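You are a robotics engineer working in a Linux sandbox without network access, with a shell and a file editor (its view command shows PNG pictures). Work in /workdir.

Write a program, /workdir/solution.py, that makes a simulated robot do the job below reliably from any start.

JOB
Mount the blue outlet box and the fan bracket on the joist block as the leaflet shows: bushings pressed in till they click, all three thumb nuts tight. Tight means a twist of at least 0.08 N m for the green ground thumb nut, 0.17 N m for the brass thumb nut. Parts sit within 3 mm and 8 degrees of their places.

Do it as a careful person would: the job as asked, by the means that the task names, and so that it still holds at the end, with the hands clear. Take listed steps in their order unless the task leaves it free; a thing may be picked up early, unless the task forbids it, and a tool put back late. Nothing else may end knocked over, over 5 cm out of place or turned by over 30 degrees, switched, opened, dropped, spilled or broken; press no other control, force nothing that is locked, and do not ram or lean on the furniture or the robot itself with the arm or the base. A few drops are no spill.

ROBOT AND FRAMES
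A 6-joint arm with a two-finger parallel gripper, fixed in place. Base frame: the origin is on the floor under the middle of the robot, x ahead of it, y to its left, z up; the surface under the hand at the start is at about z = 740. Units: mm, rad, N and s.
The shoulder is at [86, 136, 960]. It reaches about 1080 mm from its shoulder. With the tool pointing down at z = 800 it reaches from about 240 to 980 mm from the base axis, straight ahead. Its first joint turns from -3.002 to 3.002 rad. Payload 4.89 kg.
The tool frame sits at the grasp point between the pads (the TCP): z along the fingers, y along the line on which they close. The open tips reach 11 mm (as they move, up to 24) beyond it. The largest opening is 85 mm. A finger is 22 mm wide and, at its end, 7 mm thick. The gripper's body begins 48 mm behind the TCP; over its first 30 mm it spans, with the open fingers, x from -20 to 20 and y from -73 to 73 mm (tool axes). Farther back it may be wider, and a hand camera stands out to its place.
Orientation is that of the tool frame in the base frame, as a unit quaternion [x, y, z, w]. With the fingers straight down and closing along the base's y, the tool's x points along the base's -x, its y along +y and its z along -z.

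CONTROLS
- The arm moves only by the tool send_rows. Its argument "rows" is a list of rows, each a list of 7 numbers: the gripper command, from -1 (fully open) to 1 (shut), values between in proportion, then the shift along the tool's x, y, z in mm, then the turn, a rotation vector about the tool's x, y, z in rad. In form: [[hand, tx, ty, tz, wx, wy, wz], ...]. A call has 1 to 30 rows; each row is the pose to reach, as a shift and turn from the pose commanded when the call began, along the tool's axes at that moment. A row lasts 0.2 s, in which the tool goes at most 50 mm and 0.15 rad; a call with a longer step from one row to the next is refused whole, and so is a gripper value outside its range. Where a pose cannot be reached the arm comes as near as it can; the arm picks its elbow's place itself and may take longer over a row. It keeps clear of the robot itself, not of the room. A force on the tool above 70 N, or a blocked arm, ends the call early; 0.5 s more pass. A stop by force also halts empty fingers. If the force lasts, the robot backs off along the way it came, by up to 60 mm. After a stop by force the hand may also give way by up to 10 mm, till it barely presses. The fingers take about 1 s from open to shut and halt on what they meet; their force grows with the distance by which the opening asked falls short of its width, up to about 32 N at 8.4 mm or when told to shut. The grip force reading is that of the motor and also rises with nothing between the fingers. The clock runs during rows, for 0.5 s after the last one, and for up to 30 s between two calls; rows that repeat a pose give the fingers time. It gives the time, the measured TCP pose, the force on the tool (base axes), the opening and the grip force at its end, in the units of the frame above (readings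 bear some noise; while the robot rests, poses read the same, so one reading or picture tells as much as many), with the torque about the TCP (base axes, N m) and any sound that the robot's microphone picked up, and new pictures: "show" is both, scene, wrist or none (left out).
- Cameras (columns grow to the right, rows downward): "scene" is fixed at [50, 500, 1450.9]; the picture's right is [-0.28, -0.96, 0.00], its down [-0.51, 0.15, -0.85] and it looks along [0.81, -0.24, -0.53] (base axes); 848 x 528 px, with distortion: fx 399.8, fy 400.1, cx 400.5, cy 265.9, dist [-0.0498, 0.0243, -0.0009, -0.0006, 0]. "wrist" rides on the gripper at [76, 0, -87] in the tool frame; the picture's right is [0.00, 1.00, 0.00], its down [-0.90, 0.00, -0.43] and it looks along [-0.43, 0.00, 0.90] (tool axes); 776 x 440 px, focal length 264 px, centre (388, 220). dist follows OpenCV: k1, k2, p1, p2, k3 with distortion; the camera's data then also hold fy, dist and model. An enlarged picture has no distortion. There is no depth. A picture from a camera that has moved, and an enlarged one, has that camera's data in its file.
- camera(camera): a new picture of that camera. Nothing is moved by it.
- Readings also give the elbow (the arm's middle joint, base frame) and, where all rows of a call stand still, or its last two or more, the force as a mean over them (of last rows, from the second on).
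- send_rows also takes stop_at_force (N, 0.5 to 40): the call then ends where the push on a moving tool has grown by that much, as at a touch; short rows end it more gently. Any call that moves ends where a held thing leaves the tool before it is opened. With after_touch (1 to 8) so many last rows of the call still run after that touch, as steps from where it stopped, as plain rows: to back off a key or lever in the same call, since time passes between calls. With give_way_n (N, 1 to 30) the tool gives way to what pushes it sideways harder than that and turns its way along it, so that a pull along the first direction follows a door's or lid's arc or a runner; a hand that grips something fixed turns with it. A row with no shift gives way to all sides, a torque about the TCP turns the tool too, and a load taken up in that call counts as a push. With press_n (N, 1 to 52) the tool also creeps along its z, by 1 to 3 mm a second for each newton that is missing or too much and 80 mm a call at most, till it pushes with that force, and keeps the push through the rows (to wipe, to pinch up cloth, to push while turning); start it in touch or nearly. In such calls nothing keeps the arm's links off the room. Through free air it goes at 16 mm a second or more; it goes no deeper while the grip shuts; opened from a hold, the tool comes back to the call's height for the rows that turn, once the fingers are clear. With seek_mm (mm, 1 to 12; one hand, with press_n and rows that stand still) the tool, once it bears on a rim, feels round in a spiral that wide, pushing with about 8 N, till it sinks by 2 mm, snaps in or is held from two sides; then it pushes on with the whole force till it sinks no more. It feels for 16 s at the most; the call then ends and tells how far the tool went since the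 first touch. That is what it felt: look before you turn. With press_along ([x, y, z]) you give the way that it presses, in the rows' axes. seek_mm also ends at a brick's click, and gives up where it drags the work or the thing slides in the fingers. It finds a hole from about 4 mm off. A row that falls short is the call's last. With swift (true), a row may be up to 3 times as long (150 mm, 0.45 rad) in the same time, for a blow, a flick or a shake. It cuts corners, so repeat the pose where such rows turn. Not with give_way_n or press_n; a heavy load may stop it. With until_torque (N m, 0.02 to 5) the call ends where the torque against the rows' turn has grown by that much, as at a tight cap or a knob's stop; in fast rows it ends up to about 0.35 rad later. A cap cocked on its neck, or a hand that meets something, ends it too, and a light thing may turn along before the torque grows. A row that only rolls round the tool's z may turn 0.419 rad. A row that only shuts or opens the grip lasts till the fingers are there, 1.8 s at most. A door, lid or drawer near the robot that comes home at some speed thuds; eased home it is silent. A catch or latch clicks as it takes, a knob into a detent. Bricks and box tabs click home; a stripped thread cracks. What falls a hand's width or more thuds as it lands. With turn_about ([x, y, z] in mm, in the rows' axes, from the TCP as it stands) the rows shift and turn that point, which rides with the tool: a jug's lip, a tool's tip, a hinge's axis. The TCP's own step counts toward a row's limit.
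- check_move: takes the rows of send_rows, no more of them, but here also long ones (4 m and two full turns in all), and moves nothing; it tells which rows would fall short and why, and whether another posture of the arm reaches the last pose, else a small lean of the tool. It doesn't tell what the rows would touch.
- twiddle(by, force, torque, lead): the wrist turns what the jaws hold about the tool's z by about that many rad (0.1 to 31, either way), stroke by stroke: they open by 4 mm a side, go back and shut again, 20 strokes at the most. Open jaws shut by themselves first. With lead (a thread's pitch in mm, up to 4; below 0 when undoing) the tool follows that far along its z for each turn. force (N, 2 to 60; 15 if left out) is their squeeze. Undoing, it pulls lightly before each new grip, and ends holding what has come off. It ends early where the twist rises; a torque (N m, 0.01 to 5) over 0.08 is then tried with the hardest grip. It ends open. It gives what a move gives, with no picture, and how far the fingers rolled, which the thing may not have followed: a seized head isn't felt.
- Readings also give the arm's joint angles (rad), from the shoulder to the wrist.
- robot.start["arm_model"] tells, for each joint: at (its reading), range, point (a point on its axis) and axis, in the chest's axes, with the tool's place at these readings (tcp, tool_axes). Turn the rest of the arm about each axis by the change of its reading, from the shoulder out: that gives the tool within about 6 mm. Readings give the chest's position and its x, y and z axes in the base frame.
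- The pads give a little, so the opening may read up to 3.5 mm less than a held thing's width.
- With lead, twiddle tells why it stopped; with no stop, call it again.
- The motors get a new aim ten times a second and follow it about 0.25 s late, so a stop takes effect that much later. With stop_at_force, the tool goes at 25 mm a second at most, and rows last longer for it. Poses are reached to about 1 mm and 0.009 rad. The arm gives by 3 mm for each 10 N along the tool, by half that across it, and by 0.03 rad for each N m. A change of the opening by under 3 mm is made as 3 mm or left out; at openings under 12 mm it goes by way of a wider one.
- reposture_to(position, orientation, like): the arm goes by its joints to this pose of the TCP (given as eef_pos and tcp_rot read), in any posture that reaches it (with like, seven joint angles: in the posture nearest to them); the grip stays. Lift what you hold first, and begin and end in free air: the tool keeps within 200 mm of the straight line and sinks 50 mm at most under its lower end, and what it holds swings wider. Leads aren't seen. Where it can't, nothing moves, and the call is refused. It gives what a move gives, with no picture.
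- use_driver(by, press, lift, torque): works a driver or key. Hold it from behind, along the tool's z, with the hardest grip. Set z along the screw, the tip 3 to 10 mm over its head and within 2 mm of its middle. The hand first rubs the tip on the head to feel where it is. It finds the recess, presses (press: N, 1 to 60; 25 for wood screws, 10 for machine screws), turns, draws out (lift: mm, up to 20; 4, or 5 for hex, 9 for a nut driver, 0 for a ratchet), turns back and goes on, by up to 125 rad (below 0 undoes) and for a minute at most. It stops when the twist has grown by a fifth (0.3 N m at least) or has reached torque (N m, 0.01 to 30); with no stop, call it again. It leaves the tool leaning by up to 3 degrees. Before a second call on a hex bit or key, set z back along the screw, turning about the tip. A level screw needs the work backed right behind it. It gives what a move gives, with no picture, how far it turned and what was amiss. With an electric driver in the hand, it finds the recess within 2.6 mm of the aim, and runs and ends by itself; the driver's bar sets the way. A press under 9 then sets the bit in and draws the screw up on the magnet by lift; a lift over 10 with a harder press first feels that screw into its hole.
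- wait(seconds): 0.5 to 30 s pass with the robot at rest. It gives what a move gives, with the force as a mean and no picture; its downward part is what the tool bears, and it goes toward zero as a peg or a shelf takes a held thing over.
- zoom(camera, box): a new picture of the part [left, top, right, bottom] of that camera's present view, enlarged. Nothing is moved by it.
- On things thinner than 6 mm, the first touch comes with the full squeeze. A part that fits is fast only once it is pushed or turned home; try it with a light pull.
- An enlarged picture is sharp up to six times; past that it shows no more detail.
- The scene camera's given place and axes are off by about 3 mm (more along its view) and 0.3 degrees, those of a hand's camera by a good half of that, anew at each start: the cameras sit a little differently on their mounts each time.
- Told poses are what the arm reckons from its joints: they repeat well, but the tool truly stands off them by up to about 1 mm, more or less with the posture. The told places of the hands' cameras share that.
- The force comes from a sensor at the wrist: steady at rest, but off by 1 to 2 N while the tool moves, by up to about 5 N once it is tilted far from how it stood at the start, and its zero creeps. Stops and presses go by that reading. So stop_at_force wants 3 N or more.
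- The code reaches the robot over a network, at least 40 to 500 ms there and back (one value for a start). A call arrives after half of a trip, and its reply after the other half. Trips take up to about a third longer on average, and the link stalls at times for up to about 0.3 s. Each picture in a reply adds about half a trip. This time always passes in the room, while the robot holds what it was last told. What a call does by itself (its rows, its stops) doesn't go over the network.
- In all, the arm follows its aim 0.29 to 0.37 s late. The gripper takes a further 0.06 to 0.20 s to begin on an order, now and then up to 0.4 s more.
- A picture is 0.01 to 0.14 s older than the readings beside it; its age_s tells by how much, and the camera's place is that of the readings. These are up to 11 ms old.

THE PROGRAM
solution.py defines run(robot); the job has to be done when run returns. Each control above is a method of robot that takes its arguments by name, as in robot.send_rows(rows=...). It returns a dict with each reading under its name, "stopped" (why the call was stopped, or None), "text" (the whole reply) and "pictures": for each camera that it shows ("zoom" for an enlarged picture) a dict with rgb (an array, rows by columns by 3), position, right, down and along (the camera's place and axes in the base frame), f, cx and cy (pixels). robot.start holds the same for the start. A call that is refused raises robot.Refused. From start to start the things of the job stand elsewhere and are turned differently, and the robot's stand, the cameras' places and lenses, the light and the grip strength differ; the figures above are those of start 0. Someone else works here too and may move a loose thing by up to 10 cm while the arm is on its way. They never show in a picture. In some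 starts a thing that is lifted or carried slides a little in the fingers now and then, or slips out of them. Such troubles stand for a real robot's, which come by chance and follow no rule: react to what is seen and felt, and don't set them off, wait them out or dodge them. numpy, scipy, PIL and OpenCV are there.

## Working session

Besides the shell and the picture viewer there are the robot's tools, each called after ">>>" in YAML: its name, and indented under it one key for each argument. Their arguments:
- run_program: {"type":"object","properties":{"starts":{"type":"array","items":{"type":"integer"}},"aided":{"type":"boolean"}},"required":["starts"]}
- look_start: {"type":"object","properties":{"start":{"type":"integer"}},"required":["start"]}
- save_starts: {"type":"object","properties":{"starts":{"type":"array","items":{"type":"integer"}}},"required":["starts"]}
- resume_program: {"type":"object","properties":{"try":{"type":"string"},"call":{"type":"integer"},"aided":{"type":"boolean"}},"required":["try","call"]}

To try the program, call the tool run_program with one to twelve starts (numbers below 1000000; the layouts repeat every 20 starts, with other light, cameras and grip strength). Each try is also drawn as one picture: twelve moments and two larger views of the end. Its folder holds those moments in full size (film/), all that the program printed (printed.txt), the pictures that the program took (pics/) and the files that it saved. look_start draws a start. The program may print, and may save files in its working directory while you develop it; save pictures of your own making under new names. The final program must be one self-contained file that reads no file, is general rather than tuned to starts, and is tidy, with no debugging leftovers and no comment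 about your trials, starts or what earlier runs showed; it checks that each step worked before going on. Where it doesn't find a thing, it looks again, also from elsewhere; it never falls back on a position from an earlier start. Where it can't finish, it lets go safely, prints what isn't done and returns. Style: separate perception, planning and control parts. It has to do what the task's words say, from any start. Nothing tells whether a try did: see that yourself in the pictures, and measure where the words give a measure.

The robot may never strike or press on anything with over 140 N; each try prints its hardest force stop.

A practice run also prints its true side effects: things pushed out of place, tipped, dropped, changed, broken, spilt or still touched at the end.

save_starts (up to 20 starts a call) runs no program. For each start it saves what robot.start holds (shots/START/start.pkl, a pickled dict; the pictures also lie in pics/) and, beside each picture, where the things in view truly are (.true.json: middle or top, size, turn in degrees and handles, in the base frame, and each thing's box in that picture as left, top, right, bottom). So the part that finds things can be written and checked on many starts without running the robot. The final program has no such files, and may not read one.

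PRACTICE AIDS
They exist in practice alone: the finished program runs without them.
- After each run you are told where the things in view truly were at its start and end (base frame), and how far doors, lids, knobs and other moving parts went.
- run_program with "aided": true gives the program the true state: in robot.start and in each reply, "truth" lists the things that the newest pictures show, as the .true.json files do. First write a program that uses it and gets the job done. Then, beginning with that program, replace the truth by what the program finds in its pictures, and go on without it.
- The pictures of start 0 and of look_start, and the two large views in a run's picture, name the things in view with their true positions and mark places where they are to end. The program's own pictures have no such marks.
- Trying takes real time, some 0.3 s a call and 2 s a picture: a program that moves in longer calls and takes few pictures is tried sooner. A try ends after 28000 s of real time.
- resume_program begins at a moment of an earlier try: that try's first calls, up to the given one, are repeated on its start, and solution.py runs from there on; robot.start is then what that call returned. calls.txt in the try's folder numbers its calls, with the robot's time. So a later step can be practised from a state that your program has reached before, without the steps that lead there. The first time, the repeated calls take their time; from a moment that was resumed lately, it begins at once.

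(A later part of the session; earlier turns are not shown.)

```bash
cd /workdir && cat src/f_*.py
```

```text
# tool: the hand's pose; width: the part's between the pads; spare: by how much the jaws are wider
# on the way there; part: of the part's like poses, the one that suits the hand;
# probe: how much farther the fingertips go to feel for the ground beside a flat part.
Grasp = namedtuple('Grasp', 'tool width spare part probe', defaults=[0.0])
# grip: the part's pose in the tool frame.
Load = namedtuple('Load', 'thing grip width')

CAMERA_UP_LIMIT, CAMERA_DOWN_LIMIT = 60 * DEG, 36 * DEG
STANDOFF, TALLEST_PART, LARGE_PART_LEAN = 40.0, 60.0, 30 * DEG


def hand_down(facing):
    """The hand pointing down, its camera looking towards a heading."""
    return turn(facing * Z) @ turn(np.pi * Y)


def cheapest(options, extra_cost):
    """The option of least cost, from (cost, option) pairs and a dear function that adds to it."""
    best, least = None, np.inf
    for cost, option in sorted(options, key=lambda pair: pair[0]):
        if cost >= least:
            break
        cost += extra_cost(option)
        if cost < least:
            best, least = option, cost
    return best


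class Planner:
    """Chooses ways, viewpoints, grasps and places that keep the arm clear of everything."""

    def __init__(self, kinematics, bench):
        self.kinematics, self.bench = kinematics, bench

    def arm_gap(self, joints):
        spine = self.kinematics.spine(joints)
        return min(self.bench.gaps(spine, limit=90).min(), self.bench.room_gaps(spine).min()) - 52

    def crowding(self, tools, opening, but=None, wanted=8.0):
        """The cost of coming nearer to things than wanted; infinite for a touch or out of reach."""
        points, margins = hand_points(round(opening))
        nearest = wanted
        for tool in tools:
            world = carry(tool, points)
            if (self.bench.ground_gaps(world) - margins).min() < 0:
                return np.inf
            kit = (gaps(self.bench.standing(but), world, 30) - margins).min()
            joints = self.kinematics.solve(tool) if kit >= 0 else None
            if joints is None or self.kinematics.spine(joints)[:, 2].min() < self.bench.table + 70:
                return np.inf
            room = (self.bench.room_gaps(world) - margins).min()
            nearest = min(nearest, kit, room, self.arm_gap(joints))
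        return wanted - nearest + 3 * max(0, -nearest)

    def turns_freely(self, tool):
        """Whether the hand reaches a pose and can turn a little either way there."""
        joints = self.kinematics.solve(tool)
        return joints is not None and abs(joints[5]) < self.kinematics.range[5, 1] - 0.25

    def way_gap(self, way, opening, load, floor=0.0):
        """The least gap along a way, given as joint angles; floor is a height to keep over."""
        points, least = hand_points(round(opening))[0][::3], np.inf
        if load:
            points = np.vstack([points, carry(load.grip, load.thing.kind.shape.points[::2])])
        for joints in way:
            world = carry(self.kinematics.forward(joints), points)
            least = min(least, self.bench.gaps(world, load and load.thing).min(),
                        self.bench.room_gaps(world).min(), self.arm_gap(joints) + 10,
                        world[:, 2].min() - floor)
        return least

    def rise(self, start, height):
        """Joint angles from a pose up to a height, drawing in where the arm is stretched."""
        way, place = [self.kinematics.solve(start, leeway=-np.inf)], start
        while way[0] is not None and place[2, 3] < height - 0.1:
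            up = min(20, height - place[2, 3]) * Z
            inward = unit(place[:3, 3] * (-1, -1, 0))
            steps = (shift(up + pull * inward) @ place for pull in (0, 8, 20, -15))
            leeway = min(0.06, self.kinematics.leeway(way[-1]) - 0.005)
            solved = ((step, self.kinematics.solve(step, way[-1], leeway)) for step in steps)
            place, joints = next(((p, j) for p, j in solved if j is not None), (None, None))
            if joints is None:
                break
            way.append(joints)
        return way

    def way(self, start, goal, opening, load=None):
        """Poses from start to goal: up, across as low as is safe, and down."""
        best, widest = None, -np.inf
        for height in max(start[2, 3], goal[2, 3]) + np.array([0, 35, 70, 110, 160, 220, 280]):
            up, down = self.rise(start, height), self.rise(goal, height)[::-1]
            if up[0] is None or down[-1] is None:
                break
            turning = np.abs(down[0] - up[-1]) * (50, 50, 40, 20, 20, 7)
            across = np.linspace(up[-1], down[0], 3 + int(turning.max()))
            ends = min(self.way_gap([end], opening, load) for end in (up[0], down[-1]))
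            gap = self.way_gap(across, opening, load, self.bench.table + TALLEST_PART)
            gap += min(0, self.way_gap(up + down, opening, load) - min(ends, 15) + 2)
            if length(start[:3, 3] - goal[:3, 3]) < 25 and gap > ends - 3:
                gap = np.inf
            if gap > widest + 3:
                best, widest = up + list(across[1:-1]) + down, gap
            if gap > 20:
                break
        if best is None:
            raise Trouble('no way leads there')
        return [self.kinematics.forward(joints) for joints in best[1:-1]] + [goal]

    def viewpoint(self, point, distance, opening, facing, slant, pitch, but=None, unlike=()):
        """A hand pose from which the camera sees a point, as nearly as possible as asked.

        slant is the angle of the line of sight from the plumb line, pitch that of the fingers;
        unlike are views that this one should differ from.
        """
        options = []
        for aside, steeper, lean, farther in product(range(-150, 181, 30), (0, -15, 12, 25),
                                                     (0, 15, -15, 30), (1, 1.25, 1.55, 2)):
            sight, fingers_out = slant + steeper * DEG, pitch + lean * DEG
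            if -8 * DEG < sight - fingers_out < 39 * DEG:
                hand = hand_down(facing + aside * DEG)
                eye = point - distance * farther * (hand @ turn(-sight * Y))[:3, 2]
                tool = hand @ turn(-fingers_out * Y)
                tool[:3, 3] = eye - tool[:3, :3] @ CAMERA_MOUNT[:3, 3]
                cost = abs(aside) / 15 + abs(steeper) / 5 + abs(lean) / 5 + 12 * (farther - 1)
                cost += sum(max(0, 22 - angle_between(eye - point, view.eye - point) / DEG)
                            for view in unlike)
                options.append((cost, tool))

        def extra_cost(tool):
            hidden = not self.bench.open_sight(carry(tool, CAMERA_MOUNT[:3, 3]), point, but)
            return self.crowding([tool], opening, wanted=22) + 25 * hidden

        tool = cheapest(options, extra_cost)
        if tool is None:
            raise OutOfReach('no viewpoint is within reach')
        return tool

    def grasp(self, thing, seats):
        """The best grasp of a part that is to go to one of the seats, unlike those that failed."""
        kind = thing.kind
        options = large_grasps(thing) if kind in LARGE else round_grasps(thing) + plucks(thing)
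        outward = unit(thing.middle * (1, 1, 0))
        options = [(cost + 2 * (1 + grasp.tool[:3, 0] @ outward) + 2 * tilt_of(-grasp.tool)
                    + sum(15 for old in thing.failed_grasps
                          if length((old - grasp.tool)[:3, :3]) < 0.6), grasp)
                   for cost, grasp in options]

        def extra_cost(grasp):
            hold, opening = inverse(grasp.part) @ grasp.tool, grasp.width + grasp.spare
            way = [grasp.tool @ shift(0, 0, -back) for back in (0, STANDOFF / 2, STANDOFF)]
            if kind in LARGE:
                hand = np.vstack([carry(tool, hand_points(round(opening))[0]) for tool in way])
                if gaps([thing.body], hand, 5).min() < 1:
                    return np.inf
                if seats and tilt_of(-hold) < LARGE_PART_LEAN and not any(
                        self.turns_freely(seat @ hold) for seat in seats):
                    return np.inf
            closed = self.crowding([grasp.tool], grasp.width, thing, wanted=0)
            return closed if closed == np.inf else closed + self.crowding(way, opening, thing)

        grasp = cheapest(options, extra_cost)
        if grasp is None:
            raise OutOfReach(f'the hand cannot get at the {kind.name}')
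        return grasp

    def set_down(self, load, near):
        """A hand pose that stands the held part on a free spot, as upright as the hand allows."""
        bench, kind = self.bench, load.thing.kind
        lean = np.arctan2(load.grip[0, 2], -load.grip[2, 2]) * (abs(load.grip[1, 2]) < 0.7)
        pitch = np.clip(lean, -CAMERA_DOWN_LIMIT, CAMERA_UP_LIMIT)
        spots = carry(bench.frame, [(x, y, TABLE_TOP + 12) for x in range(-230, 130, 20)
                                    for y in range(-420, 460, 20)])
        local = carry(inverse(bench.frame), spots)
        astride = np.abs(board_rim(local)) < kind.shape.radius + (0 if kind in LARGE else 18)
        space = np.minimum(gaps(bench.standing(load.thing), spots, 130), bench.room_gaps(spots))
        reach = np.hypot(spots[:, 0], spots[:, 1])
        costs = (np.linalg.norm(spots - near, axis=1) / 60 + np.maximum(110 - space, 0) / 6
                 + np.maximum(np.abs(reach - 590) - 130, 0) / 8)
        costs[astride] += 8 if kind in LARGE else np.inf
        costs[space < kind.shape.radius + (5 if kind in LARGE else 25)] = np.inf
        options = []
        for index in np.argsort(costs)[:40]:
            for aside, less in product(range(-150, 181, 30), (0, 6, 15)):
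                eased = pitch - np.sign(pitch) * min(abs(pitch), less * DEG)
                tool = hand_down(heading(spots[index]) + aside * DEG) @ turn(eased * Y)
                part = carry(tool @ load.grip, kind.shape.points)
                pads = carry(tool, fingers(round(load.width)).points)
                tool[:2, 3] = spots[index, :2] - part.mean(0)[:2]
                tool[2, 3] = bench.ground(spots[index]) - min(part[:, 2].min(), pads[:, 2].min()) + 2
                options.append((costs[index] + abs(aside) / 45 + less, tool))
        tool = cheapest(options, lambda tool: self.crowding(
            [tool, shift(25 * Z) @ tool, tool @ shift(0, 0, -STANDOFF)], load.width + 10,
            load.thing, wanted=15))
        if tool is None:
            raise Trouble(f'no room to set the {kind.name} down')
        return tool

    def seat_turn(self, load, seats, opening, lift):
        """Of the like poses of a part on its seat, the one at which the hand has most room."""
        points, options = hand_points(round(opening))[0], []
        for seat in seats:
            tool = shift(lift * Z) @ seat @ inverse(load.grip)
            options.append((1 + tool[:3, 0] @ unit(seat[:3, 3] * (1, 1, 0)), (seat, tool)))

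        def extra_cost(option):
            tool = option[1]
            if self.kinematics.solve(tool) is None:
                return np.inf
            tight = np.maximum(4 - gaps(self.bench.fixed(), carry(tool, points), 10), 0)
            return ((tight ** 2).sum() / 20
                    + self.crowding([shift(70 * Z) @ tool], opening, load.thing, wanted=0))

        best = cheapest(options, extra_cost)
        if best is None:
            raise Trouble(f'the hand cannot bring the {load.thing.kind.name} to its place')
        return best[0]


def straight_grasp(kind, place):
    """The hand along the part's axis, closing along the part's y."""
    return place @ shift(0, 0, kind.tips + tip_reach(kind.width)) @ turn(np.pi * Y)


def large_grasps(thing):
    """(cost, grasp) pairs: the bracket by its ring, the box by one of its walls."""
    kind = thing.kind
    if kind is FAN_BRACKET and tilt_of(thing.pose) > 60 * DEG:
        return leg_grasps(thing)
    if kind is FAN_BRACKET:
        holds = [(turn((side + spin) * DEG * Z), 12, abs(spin) / 10)
                 for side in (0, 180) for spin in (0, -30, 30)]
    else:
        holds = [(turn(wall * np.pi / 2 * Z) @ shift(0, 58, 0) @ turn(side * np.pi * Z), 18, 0)
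                 for wall in range(4) for side in (0, 1)]
    return [(cost + abs(lean) / 2 + 5 * bool(lean),
             Grasp(thing.pose @ hold @ shift(0, 0, kind.tips + 5) @ turn(lean * DEG * Y)
                   @ straight_grasp(kind, shift(0, 0, -kind.tips - 5 + abs(lean) / 8)),
                   kind.width, spare, thing.pose))
            for hold, spare, cost in holds for lean in (0, -12, 12, -24, 24)]


def points_down(hand):
    """Whether the hand is steep enough for its body and its camera to stay off the table."""
    return hand[2, 2] < -np.cos(CAMERA_UP_LIMIT) and hand[2, 0] > -np.sin(CAMERA_DOWN_LIMIT)


def tilt_left(lean):
    """How far from upright a part stays that is gripped at a lean (in degrees) and set down."""
    return max(0, lean * DEG - CAMERA_UP_LIMIT, -lean * DEG - CAMERA_DOWN_LIMIT)


def leg_grasps(thing):
    """(cost, grasp) pairs for a bracket that lies on its side: by the edges of its upper leg."""
    leg, options = thing.pose @ shift(0, np.sign(thing.pose[2, 1]) * 27.7, 21.5), []
    for spin, lean in product((-90, 90), range(-114, 115, 6)):
        hand = leg @ turn(spin * DEG * Z) @ turn((np.pi + lean * DEG) * Y)
        if abs(lean) > 40 and points_down(hand):
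            tool = hand @ shift(0, 0, 7 - tip_reach(LEG_WIDTH))
            options.append((25 * tilt_left(lean), Grasp(tool, LEG_WIDTH, 14, thing.pose)))
    return options


def round_grasps(thing):
    """(cost, grasp) pairs for a turned part, however it lies."""
    kind, options = thing.kind, []
    middle = kind.shape.middle
    flipped = thing.pose @ shift(middle) @ turn(np.pi * X) @ shift(-middle)
    floor = carry(thing.pose, kind.shape.points)[:, 2].min()
    for place in (thing.pose, flipped)[:1 + kind.flips]:
        tilt = tilt_of(place)
        level = heading(place[2, :2])
        if np.sin(tilt) < 0.2:
            spins = np.arange(0, 360, 15)
        else:
            spins = np.add.outer((0, 180), (0, -12, 12, -25, 25) if tilt < 1 else (0,)).ravel()
        for spin, lean in product(spins, np.arange(-180, 181, 6)):
            part = place @ turn((level + spin * DEG) * Z)
            turned = part @ turn((np.pi + lean * DEG) * Y)
            if not points_down(turned):
                continue
            hold = straight_grasp(kind, part) if lean == 0 else leaning_grasp(kind, part, lean, floor)
            if hold is None:
                continue
            cost = (12 + abs(lean) / 30 + 25 * tilt_left(lean)) * bool(lean) + 6 * abs(turned[2, 1])
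            for spare, tight in ((12, 0), (6, 3)):
                options.append((cost + tight, Grasp(hold, kind.width, spare, part)))
                if lean == 0 and kind.tips < 0:
                    flush = hold @ shift(0, 0, kind.tips - 1.5)
                    options.append((cost + tight + 6, Grasp(flush, kind.width, spare, part, 3.0)))
    return options


def plucks(thing):
    """(cost, grasp) pairs from straight above, off centre or by the ends, for a cramped part."""
    kind, axis, options = thing.kind, thing.pose[:3, 2], []
    waist = carry(thing.pose, np.mean(kind.band) * Z)
    points = carry(thing.pose, kind.shape.points) - waist
    for angle in range(0, 360, 15 if abs(axis[2]) > 0.9 else 90):
        hand = hand_down(heading(axis) + angle * DEG)
        along, across, depth = (points @ hand[:3, :3]).T
        width, reach = np.ptp(across), max(7, np.ptp(along) / 2 - 3)
        for share, spare in product((0, -0.5, 0.5, -1, 1), (10, 5)):
            tool = shift(waist) @ hand @ shift(share * reach, across.min() + width / 2,
                                               min(4, depth.max() - 1.5) - tip_reach(width))
            options.append((60 + 6 * abs(share) - spare / 2, Grasp(tool, width, spare, thing.pose)))
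    return options if np.ptp(points[:, 2]) > 6 else []


def leaning_grasp(kind, part, lean, floor):
    """The hand at an angle to the part's axis, with as much of the part as can be on the pads."""
    tool = part @ turn((np.pi + lean * DEG) * Y)
    tip = tip_reach(kind.width)
    spots = np.array([(x, 0, tip - depth) for x in np.arange(-8, 9, 1.0)
                      for depth in np.arange(0, 16, 1.0)])
    positions = carry(part, np.mean(kind.band) * Z) - spots @ tool[:3, :3].T
    corners = positions[:, None] + np.array([(x, 0, tip) for x in (-11, 11)]) @ tool[:3, :3].T
    underside = ((corners - part[:3, 3]) @ part[:3, 2]).min(1)
    along = np.linspace(-0.5, 0.5, 15)[:, None] * np.ptp(kind.band) * (part[:3, 2] @ tool[:3, :3])
    line = spots[:, None] + along
    inset = np.minimum(PAD_HALF_WIDTH - np.abs(line[..., 0]), tip - line[..., 2])
    bearing = np.clip(inset, 0, 2.5).mean(1) / 2.5 * np.ptp(kind.band)
    merit = np.minimum(bearing, 12) + np.minimum(underside - 1, 0) * (abs(lean) <= 66)
    merit[(corners[..., 2].min(1) < floor + 1.5) | (bearing < min(3, np.ptp(kind.band) / 2))] = -99
    best = np.argmax(merit - 0.02 * np.abs(spots[:, 0]))
    return pose(tool[:3, :3], positions[best]) if merit[best] > -99 else None
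```

```bash
cd /workdir && cat src/g_*.py src/z_*.py
```

```text
# ======================================================================================
# Control
# ======================================================================================

class Arm:
    """Moves the arm to poses of the base frame and takes pictures with its camera."""

    def __init__(self, robot):
        self.robot, self.reply = robot, robot.start
        self.aim = self.pose
        self.asked = min(self.opening, FULL_OPENING)
        self.mount = CAMERA_MOUNT
        self.lens = robot.start['pictures']['wrist']
        self.sounds = ''

    @property
    def pose(self):
        return pose(Rotation.from_quat(self.reply['tcp_rot']).as_matrix(), self.reply['eef_pos'])

    @property
    def opening(self):
        return self.reply['opening']

    @property
    def force(self):
        return np.array(self.reply['force'])

    def call(self, control, **arguments):
        try:
            self.reply = getattr(self.robot, control)(**arguments)
        except self.robot.Refused as refusal:
            raise Trouble(f'the robot refused a move: {refusal}') from None
        self.sounds += self.reply['text'].partition('heard:')[2]

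    def follow(self, poses, **options):
        """Runs through poses, a row each; False if a force or an obstacle ended that early."""
        grip = float(np.clip(1 - 2 * self.asked / FULL_OPENING, -1, 1))
        for first in range(0, len(poses), 30):
            part, start = poses[first:first + 30], self.aim
            rows = [[grip, *untwist(inverse(start) @ place).tolist()] for place in part]
            self.call('send_rows', rows=rows, **options)
            self.aim = part[-1]
            if self.reply['stopped']:
                self.aim = self.stopping_place([start] + part)
                return False
        return True

    def stopping_place(self, poses):
        """The pose that stays commanded after a stop: on the way, as far as the tool got."""
        here = self.pose
        way = [blend(a, b, share) for a, b in zip(poses, poses[1:])
               for share in np.linspace(0, 1, 2 + int(5 * length(b[:3, 3] - a[:3, 3])))]
        nearest = min(way, key=lambda place: length(place[:3, 3] - here[:3, 3])
                      + 100 * length(place[:3, :3] - here[:3, :3]))
        return nearest if length(nearest[:3, 3] - here[:3, 3]) < 3 else here

    def run_along(self, way, pace=40):
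        """Follows a dense list of poses, starting and ending gently."""
        way = [self.aim] + list(way)
        steps = [untwist(inverse(a) @ b) for a, b in zip(way, way[1:])]
        marks = np.cumsum([0] + [max(length(s[:3]) / pace, length(s[3:]) / 0.13, 1e-6)
                                 for s in steps])
        count = int(np.ceil(marks[-1])) + 2
        paces = np.minimum(np.minimum(np.arange(count), np.arange(count)[::-1]) + 1, 3) / 3
        places = np.interp(np.cumsum(paces) / paces.sum() * marks[-1], marks, range(len(way)))
        index = np.minimum(places.astype(int), len(way) - 2)
        rows = [blend(way[i], way[i + 1], place - i) for i, place in zip(index, places)]
        if not self.follow(rows + rows[-1:]):
            raise Trouble('the move was cut short: ' + str(self.reply['stopped']))
        miss = untwist(inverse(self.aim) @ self.pose)
        if length(miss[:3]) > 2 or length(miss[3:]) > 0.012:
            goal, self.aim = self.aim, self.pose
            if length(miss[:3]) > 12 or length(miss[3:]) > 0.1 or not self.follow([goal] * 2):
                raise Trouble('the arm did not get where it was sent')

    def move(self, goal, pace=30):
        self.run_along([goal], pace)

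    def feel(self, offset, force=4.0, pace=2.0):
        """Shifts slowly in a straight line; False if it met something on the way."""
        count = max(1, int(np.ceil(length(offset) / pace)))
        return self.follow([shift(offset * (i + 1) / count) @ self.aim for i in range(count)],
                           stop_at_force=force)

    def settle(self, position, tolerance=0.35):
        """Corrects the aim until the TCP reads as near to a position as the arm can get it."""
        for tries in range(6):
            miss = position - self.pose[:3, 3]
            if length(miss * (1, 1, 0.6)) < tolerance + 0.08 * tries:
                break
            self.follow([shift(0.7 * miss) @ self.aim] * 2)

    def grip(self, opening):
        self.asked = float(np.clip(opening, 0, FULL_OPENING))
        self.follow([self.aim] * 3)

    def twiddle(self, **how):
        self.call('twiddle', **how)
        roll = untwist(inverse(self.aim) @ self.pose)[5]
        self.aim = pose((self.aim @ turn(roll * Z))[:3, :3], self.pose[:3, 3])
        self.asked = self.opening

    def view(self, picture):
        return View(picture, self.reply['eef_pos'], self.mount, self.opening)

    def wide_view(self):
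        return self.view(self.robot.camera(camera='wrist')['pictures']['wrist'])

    def close_view(self, points, margin):
        """An enlarged picture that holds the points and so many mm around them."""
        local = carry(inverse(self.pose @ self.mount), np.atleast_2d(points))
        local[:, 2] = np.maximum(local[:, 2], 20)
        size = np.array(self.lens['rgb'].shape[1::-1])
        pixels = (self.lens['cx'], self.lens['cy']) + self.lens['f'] * local[:, :2] / local[:, 2:]
        around = self.lens['f'] * margin / local[:, 2:] * (1 + (local[:, :2] / local[:, 2:]) ** 2)
        low, high = (np.clip(edge, 0, size) for edge in ((pixels - around).min(0),
                                                         (pixels + around).max(0)))
        half = size / 2 * np.clip(((high - low) / size).max(), 1 / 6, 1)
        middle = np.clip((low + high) / 2, half, size - half)
        box = np.r_[middle - half, middle + half].round().astype(int).tolist()
        return self.view(self.robot.zoom(camera='wrist', box=box)['pictures']['zoom'])


def run(robot):
    fitter, left = Fitter(robot), list(STEPS)
    try:
        fitter.get_ready()
        while left:
            fitter.carry_out(left[0])
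            left.pop(0)
        print('All parts are mounted; the bushings have clicked and the nuts are tight.')
    except Trouble as trouble:
        print(f'Stopped: {trouble}. Not mounted: ' + ', '.join(step.kind.name for step in left) + '.')
    try:
        if fitter.planner:
            fitter.stand_back()
    except Trouble as trouble:
        print(f'The hand could not stand back: {trouble}.')
```

```bash
cd /workdir && cat src/i_*.py
```

```text
# ======================================================================================
# The job
# ======================================================================================

TABLE_GUESS = 740.0

# seat: the part's pose in the block's frame; entry: how far above that it meets its stud or hole;
# release: how far above it the fingers let go.
Step = namedtuple('Step', 'kind seat entry release')


def on_studs(kind, height, release):
    return [Step(kind, shift(*at, height), STUD_TOP - height, release) for at in STUDS]


STEPS = ([Step(OUTLET_BOX, np.eye(4), STUD_TOP, 0),
          Step(GREEN_NUT, shift(0, 0, BOSS_TOP), GROUND_STUD_TOP - BOSS_TOP, 0)]
         + [Step(CABLE_BUSHING, shift(*at, BOX_FLOOR - 6), 6, 0) for at in CABLE_HOLES]
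         + on_studs(STEEL_SPACER, 3, 13) + on_studs(RUBBER_ISOLATOR, 39, 0)
         + [Step(FAN_BRACKET, shift(0, 0, 48) @ turn(-45 * DEG * Z), STUD_TOP - 48, 0)]
         + on_studs(WIDE_WASHER, 51, 3.5) + on_studs(BRASS_NUT, 53, 0))

# pitch and torque (N m) to tighten it with; start: how far above its seat the nut meets the thread;
# tips: how far above the seat the fingertips stay while they turn it.
Thread = namedtuple('Thread', 'pitch torque start tips')
THREADS = {GREEN_NUT.name: Thread(0.8, 0.125, 4.3, 4.0), BRASS_NUT.name: Thread(1.0, 0.23, 7.0, 7.3)}

# A part that has been brought to its place, its pose once it is home, and the hand's rotation.
Placed = namedtuple('Placed', 'thing seat hand')
HARDEST_PRESS, ATTEMPTS = 52.0, 9


class Fitter:
    """Looks, plans and moves, step by step."""

    def __init__(self, robot):
        self.arm = Arm(robot)
        self.kinematics = Kinematics(robot.start)
        self.bench = self.planner = self.load = self.placed = None
        self.wide_views = []

    # ---- moving and looking

    def go(self, goal, pace=40):
        way = self.planner.way(self.arm.aim, goal, self.arm.opening, self.load)
        self.arm.run_along(way, pace)

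    def picture(self, points, margin, but=None):
        view = self.arm.close_view(points, margin)
        view.screens = self.bench.standing(but)
        return view

    def look_at(self, point, distance, margin, aside, slant, pitch, but=None, unlike=()):
        """A picture of a point; the angles are in degrees, aside counting from straight out."""
        self.go(self.planner.viewpoint(point, distance, self.arm.opening, heading(point) + aside * DEG,
                                       slant * DEG, pitch * DEG, but, unlike))
        return self.picture(point, margin, but)

    def look_twice(self, point, size, but=None):
        """Pictures from two sides of something of a size (its radius) at the block."""
        views = []
        for aside in (-40, 40):
            views.append(self.look_at(point, 160 + size, size + 12, aside, 28, 14, but, views))
        return views

    # ---- getting to know the bench

    def suppose_block(self, block):
        """Sets up a bench around a block, with everything taken to be high until it is seen."""
        self.bench = Bench(block)
        self.planner = Planner(self.kinematics, self.bench)

    def find_block(self):
        views = []
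        for aside in np.array([0, -45, 45, -90, 90, 0]) * DEG:
            views.append(self.arm.wide_view())
            for frame in board_guesses(views, TABLE_GUESS, 2):
                self.suppose_block(frame)
                with suppress(OutOfReach):
                    view = self.look_at(frame[:3, 3], 440, 130, 0, 20, 0)
                    view.screens = []
                    guesses = [frame @ turn(angle * DEG * Z) for angle in (-6, 0, 6)]
                    block, support, _ = search([view], BLOCK, guesses, 30, keep=2)[0]
                    if support > 0.5 and tilt_of(block) < 3 * DEG:
                        return self.suppose_block(levelled(block))
            self.go(turn(aside * Z) @ shift(480, 0, TABLE_GUESS + 400) @ hand_down(0))
        raise Trouble('the joist block is nowhere to be seen')

    def scan(self, rows=(-150, 30, 210), columns=(-330, 20, 370), aside=0.0):
        """Wide and enlarged pictures from above a grid of bench points."""
        wide, close = [], []
        facing = heading(self.bench.frame[:3, 0]) + aside
        self.arm.grip(FULL_OPENING)
        for number, x in enumerate(rows):
            for y in columns[::-1 if number % 2 else 1]:
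                point = carry(self.bench.frame, (x, y, TABLE_TOP))
                with suppress(OutOfReach):
                    self.go(self.planner.viewpoint(point, 480, FULL_OPENING, facing, 18 * DEG, 8 * DEG))
                    wide.append(self.arm.wide_view())
                    close.append(self.arm.close_view(point, 120))
        return wide, close

    def calibrate_camera(self):
        """Finds the camera's true place on the hand and the block's exact pose."""
        block, views = self.bench.block, []
        for aside, slant, pitch in ((0, 40, 20), (60, 25, 0), (125, 25, 0), (0, 0, -20),
                                    (-60, 45, 20), (-125, 25, 0), (-30, 20, 0)):
            views.append(self.look_at(carry(block, 10 * Z), 250, 100, aside, slant, pitch))
            views[-1].screens = []
        self.arm.mount, block = calibrate(views, BLOCK, block)
        if np.median([support_of(view, BLOCK, block) for view in views]) < 0.5:
            raise Trouble('the joist block cannot be measured')
        self.suppose_block(block)

    def survey(self):
        self.find_block()
        wide, close = self.scan()
        self.bench.set_heights(obstacle_heights(wide, self.bench))
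        self.calibrate_camera()
        for view in wide + close:
            view.pose = view.tool @ self.arm.mount
        self.wide_views = wide
        self.bench.grey = board_grey(wide, self.bench)
        self.bench.set_heights(obstacle_heights(wide, self.bench))
        self.take_stock(wide, close)

    def follow_block(self):
        """Measures the block and the box on it anew: both can be pushed about."""
        bench, flat = self.bench, (4, 4, 0.01, 1e-4, 1e-4, 0.05)
        for _ in range(3):
            views = self.look_twice(carry(bench.block, 10 * Z), 95)
            for view in views:
                view.screens = [thing.body for thing in bench.mounted]
            block, support, _ = refit(views, BLOCK, bench.block, flat)
            if support > 0.45:
                bench.move_block(block)
                for box in bench.mounted[:1]:
                    for view in views:
                        del view.screens[0]
                    box.pose = refit(views, BOX, box.pose).pose
                return
            view = self.look_at(bench.block[:3, 3], 440, 200, 0, 20, 0)
            view.screens = []
            guesses = [bench.block @ turn(angle * DEG * Z) for angle in range(-40, 41, 8)]
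            block, support, _ = search([view], BLOCK, guesses, 110)[0]
            if support > 0.3:
                bench.move_block(shift((bench.block - block)[2, 3] * Z) @ levelled(block))
        raise NotFound('the joist block is not where it was')

    def misses(self, kind):
        """Whether a part of a kind is still needed but not known."""
        known = [thing.kind for thing in self.bench.loose + self.bench.mounted]
        return known.count(kind) < sum(step.kind is kind for step in STEPS)

    def adopt(self, suspects):
        """Takes a closer look at what may be parts of one kind, until enough of them are known."""
        for thing in suspects:
            if self.bench.may_hold(thing.kind, thing.middle):
                self.bench.loose.append(thing)
                if not self.inspect(thing):
                    self.bench.forget(thing)
            if not self.misses(thing.kind):
                return

    def take_stock(self, wide, close):
        """Adds the needed parts that the views show."""
        bench = self.bench
        for kind in filter(self.misses, LARGE + SMALL):
            self.adopt(candidates(wide if kind in LARGE else close, kind, bench))
            bench.set_heights(np.minimum(bench.heights, obstacle_heights(self.wide_views, bench)))

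    def inspect(self, thing):
        """Measures a loose part from two sides; False if it is not where it was thought to be."""
        kind, size = thing.kind, thing.kind.shape.radius
        for sides, slant in (((-30, 30), 30), ((-75, 75), 22), ((0, 120), 36)):
            views, guesses = [], []
            for aside in sides:
                try:
                    views.append(self.look_at(thing.middle, 160 + size, size + 22, aside, slant, 14,
                                              thing, views))
                except OutOfReach:
                    return False
                fallen = [pose(thing.pose[:3, :3])] * (kind in LARGE and tilt_of(thing.pose) > 12 * DEG)
                seen = recognise(views[-1], kind, thing.middle, self.bench, 16, fallen)
                guesses.append(seen)
                if seen.sureness > 0.5:
                    thing.pose = seen.pose
            seen = triangulate(views, kind, [guess.pose for guess in guesses], self.bench)
            if seen.sureness > 0.42:
                thing.pose, thing.sureness = seen.pose, seen.sureness
                return self.bench.may_hold(kind, thing.middle, thing)
            if max(guess.sureness for guess in guesses + [seen]) < 0.3:
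                break
        return False

    def look_for(self, thing):
        """Forgets a part that is not where it was, and looks for it around that place."""
        bench, kind = self.bench, thing.kind
        bench.forget(thing)
        x, y, _ = carry(inverse(bench.frame), thing.middle)
        for aside in np.array([0, 80, -50]) * DEG:
            if self.misses(kind):
                self.take_stock(*self.scan([x], [y], aside))
            if self.misses(kind) and kind in SMALL and np.hypot(x, y) < 150 and not aside:
                self.adopt(strays(self.look_twice(bench.block[:3, 3], 95), kind, bench))

    def locate(self, kind):
        """A loose part of a kind, freshly measured. Sweeps the bench anew if none is known."""
        sweeps = [dict(rows=(-220, -60, 120), columns=(-450, -150, 150, 450), aside=aside * DEG)
                  for aside in (0, 50, -50)]
        for _ in range(10):
            known = [thing for thing in self.bench.loose if thing.kind is kind]
            if known:
                if self.inspect(known[-1]):
                    return known[-1]
                self.look_for(known[-1])
            elif sweeps:
                self.take_stock(*self.scan(**sweeps.pop()))
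        raise NotFound(f'the {kind.name} is nowhere to be seen')

    # ---- taking a part

    def pick(self, thing, seats):
        """Grips a part and lifts it a little."""
        arm, kind = self.arm, thing.kind
        grasp = self.planner.grasp(thing, seats)
        thing.failed_grasps.append(grasp.tool)
        arm.grip(grasp.width + grasp.spare)
        ready = grasp.tool @ shift(0, 0, -STANDOFF)
        self.go(ready)
        view = self.picture(thing.middle, kind.shape.radius + 6, thing)
        if support_of(view, kind.shape, thing.pose) < 0.3:
            raise Trouble(f'the {kind.name} has moved')
        arm.settle(ready[:3, 3], 0.5)
        arm.feel((STANDOFF + grasp.probe) * grasp.tool[:3, 2], 5)
        if length(arm.pose[:3, 3] - grasp.tool[:3, 3]) > 2.5 + grasp.probe:
            arm.move(ready)
            raise Trouble(f'the fingers met something at the {kind.name}')
        arm.grip(grasp.width - (5 if kind is RUBBER_ISOLATOR else 9))
        thing.pose = grasp.part
        grip = inverse(arm.pose) @ grasp.part
        grip[1, 3] = (inverse(grasp.tool) @ grasp.part)[1, 3]
        self.load = Load(thing, grip, grasp.width)
        arm.move(shift(25 * Z) @ arm.aim, 10)
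        self.measure_load()
        thing.failed_grasps.clear()

    def jaws_hold(self):
        """Whether something keeps the jaws from closing as far as they are told to."""
        return self.arm.reply['finger_force'] > 3 and self.arm.opening > self.arm.asked + 1

    def measure_load(self, also=np.empty((0, 3))):
        """Finds how the part lies in the fingers, from a picture that also holds other points."""
        thing, grip, _ = self.load
        points = carry(self.arm.pose @ grip, thing.kind.shape.points[::5])
        view = self.picture(np.vstack([points, also]), 7, thing)
        fit = held_part(view, thing.kind, grip)
        if fit.support < (0.55 if thing.kind in LARGE else 0.0 if self.jaws_hold() else 0.6):
            raise Trouble(f'the {thing.kind.name} is not in the fingers')
        if fit.support > 0.3:
            self.load = self.load._replace(grip=fit.pose)
        view.screens.append(Body(thing.kind.shape, view.tool @ self.load.grip))
        return view

    def let_go(self, spare):
        """Opens a little and draws the hand back."""
        arm, (thing, grip, width) = self.arm, self.load
        thing.pose, self.load = arm.pose @ grip, None
        arm.grip(max(width + spare, arm.opening))
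        arm.move(arm.aim @ shift(0, 0, -STANDOFF), 12)

    def set_down(self):
        """Stands the held part on a free spot."""
        goal = self.planner.set_down(self.load, self.load.thing.middle)
        self.go(shift(20 * Z) @ goal, 25)
        self.arm.feel(-24 * Z, 3, 1.0)
        self.let_go(12)

    def held_straight(self):
        """Whether the part can be mounted as it is held."""
        kind, grip = self.load.thing.kind, self.load.grip
        lean = tilt_of(-grip)
        if kind in LARGE:
            return lean < LARGE_PART_LEAN
        if kind.name in THREADS:
            return lean < 4 * DEG and abs(grip[0, 3]) < 2
        return lean < 10 * DEG and grip[2, 3] > kind.tips + tip_reach(kind.width) - 5

    def make_room(self, thing):
        """Sets aside the loose part that lies nearest to one that the hand cannot get at."""
        others = {gaps([other.body], thing.middle[None], 200)[0]: other
                  for other in self.bench.loose if other is not thing}
        if not others or min(others) > 90 or not self.inspect(others[min(others)]):
            raise Trouble(f'the hand cannot get at the {thing.kind.name}')
        self.pick(others[min(others)], [])
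        self.set_down()

    def fetch(self, step):
        """Takes the part for a step; one that lies or leans is stood up first."""
        kind = step.kind
        for _ in range(5):
            if not self.load:
                thing = self.locate(kind)
                try:
                    self.pick(thing, self.seats_of(step))
                except OutOfReach:
                    self.make_room(thing)
                    continue
            if self.load.thing.kind is kind and self.held_straight():
                return
            self.set_down()
        raise Trouble(f'the {kind.name} does not stay upright')

    # ---- mounting it

    def host_of(self, step):
        """The body whose stud or hole takes a part."""
        inside = step.kind in (GREEN_NUT, CABLE_BUSHING)
        return self.bench.mounted[0].body if inside else Body(BLOCK, self.bench.block)

    def seats_of(self, step):
        """The like poses that a part may have when it is mounted."""
        turns = 2 if step.kind is OUTLET_BOX else 1 if step.kind is FAN_BRACKET else 24
        seat = self.host_of(step).pose @ step.seat
        return [seat @ turn(2 * np.pi * n / turns * Z) for n in range(turns)]

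    def offer(self, step):
        """Holds the part just over its stud or hole."""
        kind, host = step.kind, self.host_of(step)
        seat = self.planner.seat_turn(self.load, self.seats_of(step), kind.width + 6, step.release)
        hand = seat @ inverse(self.load.grip)
        self.placed = Placed(self.load.thing, seat, hand[:3, :3])
        self.go(shift((step.entry + 30) * Z) @ hand, 25)
        view = self.measure_load(carry(seat, [(x, y, step.entry) for x in (-8, 8) for y in (-8, 8)]))
        if not self.held_straight():
            raise Trouble(f'the {kind.name} has turned in the fingers')
        view.screens = [body for body in view.screens if body.shape is not host.shape]
        drift = drift_of(view, host)
        if drift is None:
            raise Trouble(f'the place for the {kind.name} has moved')
        seat = shift(drift) @ seat
        self.placed = self.placed._replace(seat=seat)
        goal = shift((step.entry + 6) * Z) @ seat @ inverse(self.load.grip)
        self.arm.move(goal, 12)
        self.arm.settle(goal[:3, 3])

    def height_over_seat(self):
        return (self.arm.pose @ self.load.grip)[2, 3] - self.placed.seat[2, 3]

    def lower(self, step):
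        """Lowers the part by feel; where it catches, tries again a little to the side.

        A nut that stops at one height all round is on its thread, and must not be lifted again.
        """
        arm, start, heights = self.arm, self.arm.aim, []
        thread = THREADS.get(step.kind.name)
        enough = thread.start + 1.2 if thread else step.release + 2.5
        for aside in [0 * X, *circle(1.1)[::3], *circle(2.0)[::2], 0 * X]:
            if heights:
                arm.move(shift(aside - 3 * Z) @ start, 8)
            arm.feel((step.release - self.height_over_seat() - 2 * (step.release == 0)) * Z, 6, 1.5)
            heights.append(self.height_over_seat())
            if heights[-1] < enough:
                return
        if not thread or max(heights) > step.entry + 4:
            arm.move(start, 8)
            raise Trouble(f'the {step.kind.name} does not go onto its place')

    def place(self, step):
        """Puts the held part on its stud or into its hole; a nut is given its first turns."""
        self.offer(step)
        self.arm.sounds = ''
        self.lower(step)
        thread = THREADS.get(step.kind.name)
        if thread:
            self.arm.twiddle(by=12, force=15, torque=thread.torque, lead=thread.pitch)
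        self.let_go(6)

    def reach_over(self, height, opening):
        """Brings the fingertips to a height over the seat, the last stretch straight down."""
        _, seat, hand = self.placed
        goal = pose(hand, carry(seat, (height + tip_reach(opening)) * Z))
        self.arm.grip(opening)
        self.go(shift(25 * Z) @ goal, 25)
        self.arm.settle(goal[:3, 3] + 25 * Z, 0.5)
        if not self.arm.feel(-25 * Z, 6):
            raise Trouble('the fingers met something on their way down')

    def tighten(self, step):
        """Runs a nut down its stud until it holds the torque."""
        arm, thread, opening = self.arm, THREADS[step.kind.name], step.kind.width + 10
        self.reach_over(thread.tips + 1, opening)
        position = carry(self.placed.seat, (thread.tips + tip_reach(step.kind.width)) * Z)
        for _ in range(5):
            arm.grip(opening)
            arm.settle(position, 0.5)
            arm.twiddle(by=15, force=15, torque=thread.torque, lead=thread.pitch / 4)
            outcome = str(arm.reply['stopped'])
            if 'torque asked' in outcome or 'nothing' in outcome:
                break
        arm.grip(opening)
        arm.move(shift(STANDOFF * Z) @ arm.aim, 12)
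        if 'torque asked' not in outcome:
            raise Trouble(f'the {step.kind.name} is not tight')

    def press_home(self):
        """Presses on a bushing's flange with the fingertips until it clicks."""
        arm = self.arm
        self.reach_over(24, 13)
        above, idle = arm.aim, arm.force[2]
        arm.feel(-8 * Z, 4, 1.0)
        for _ in range(12):
            missing = HARDEST_PRESS - (arm.force[2] - idle)
            if 'snap' in arm.sounds or missing < 2:
                break
            arm.follow([shift(-min(4, missing / 3) * Z) @ arm.aim] * 4)
        arm.move(shift(30 * Z) @ above, 8)
        if 'snap' not in arm.sounds:
            raise Trouble('the bushing has not clicked')

    def check_placed(self, step):
        """Looks at the place; gives the placed part's pose there relative to its seat, or None."""
        (thing, seat, _), shape = self.placed, step.kind.shape
        views = self.look_twice(carry(seat, shape.middle), shape.radius, thing)
        fit = max((refit(views, shape, shift(lift * Z) @ seat)
                   for lift in np.arange(0, min(step.entry, 12), 3)), key=lambda fit: fit.merit)
        miss = inverse(seat) @ fit.pose
        if fit.support < 0.35 or length(miss[:2, 3]) > 5:
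            return None
        thing.pose = fit.pose
        return miss

    def secure(self, step):
        """Makes the placed part fast and checks that it sits."""
        kind, thing = step.kind, self.placed.thing
        if kind.name in THREADS:
            self.tighten(step)
        elif kind is CABLE_BUSHING:
            self.press_home()
        miss = self.check_placed(step)
        if miss is None or length(miss[:3, 3]) > 2.8 or tilt_of(miss) > 6 * DEG:
            raise Trouble(f'the {kind.name} does not sit right')
        self.bench.loose.remove(thing)
        self.bench.mounted.append(thing)
        self.placed = None

    # ---- the whole of it

    def rise_to(self, height, pace):
        way = self.planner.rise(self.arm.aim, height)
        poses = [self.kinematics.forward(joints) for joints in way[1:]]
        self.arm.run_along(poses or [self.arm.aim], pace)

    def get_clear(self):
        """Lifts the hand after a mishap and notes where a lost part may have fallen."""
        arm = self.arm
        arm.aim = arm.pose
        if self.load and not self.jaws_hold():
            (thing, grip, width), self.load = self.load, None
            thing.pose = arm.pose @ grip
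            thing.pose[2, 3] = self.bench.ground(thing.middle)
            arm.grip(width + 6)
        self.rise_to(arm.aim[2, 3] + 40, 12)

    def recover(self, step, keep_part):
        """Sorts things out after a mishap: a part is left in its place only if it lies well there."""
        self.get_clear()
        if self.load and not keep_part:
            self.set_down()
        elif self.placed and not self.load:
            miss = self.check_placed(step)
            if miss is None and self.inspect(self.placed.thing):
                miss = inverse(self.placed.seat) @ self.placed.thing.pose
            if miss is not None:
                fastens = step.kind.name in THREADS or step.kind is CABLE_BUSHING
                highest = step.entry + 2 if fastens else 2.8
                if length(miss[:3, 3]) < highest and tilt_of(miss) < 6 * DEG * (1 + fastens):
                    return
        self.placed = None

    def get_ready(self):
        """Surveys the bench, starting anew after a mishap."""
        for _ in range(3):
            try:
                return self.survey()
            except Trouble as trouble:
                print(f'Looking again: {trouble}.')
                self.get_clear()
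        raise Trouble('the bench could not be surveyed')

    def carry_out(self, step):
        """Does one step, trying again after mishaps."""
        for attempt in range(ATTEMPTS):
            try:
                if attempt:
                    self.recover(step, keep_part=attempt % 3)
                if not self.placed:
                    if not self.load:
                        self.follow_block()
                    self.fetch(step)
                    self.place(step)
                return self.secure(step)
            except NotFound:
                raise
            except Trouble as trouble:
                print(f'Trying again: {trouble}.')
        raise Trouble(f'the {step.kind.name} could not be mounted')

    def stand_back(self):
        """Puts down whatever is held and leaves the hand high over the bench."""
        self.get_clear()
        if self.load:
            self.set_down()
        self.rise_to(self.bench.table + 300, 40)
```

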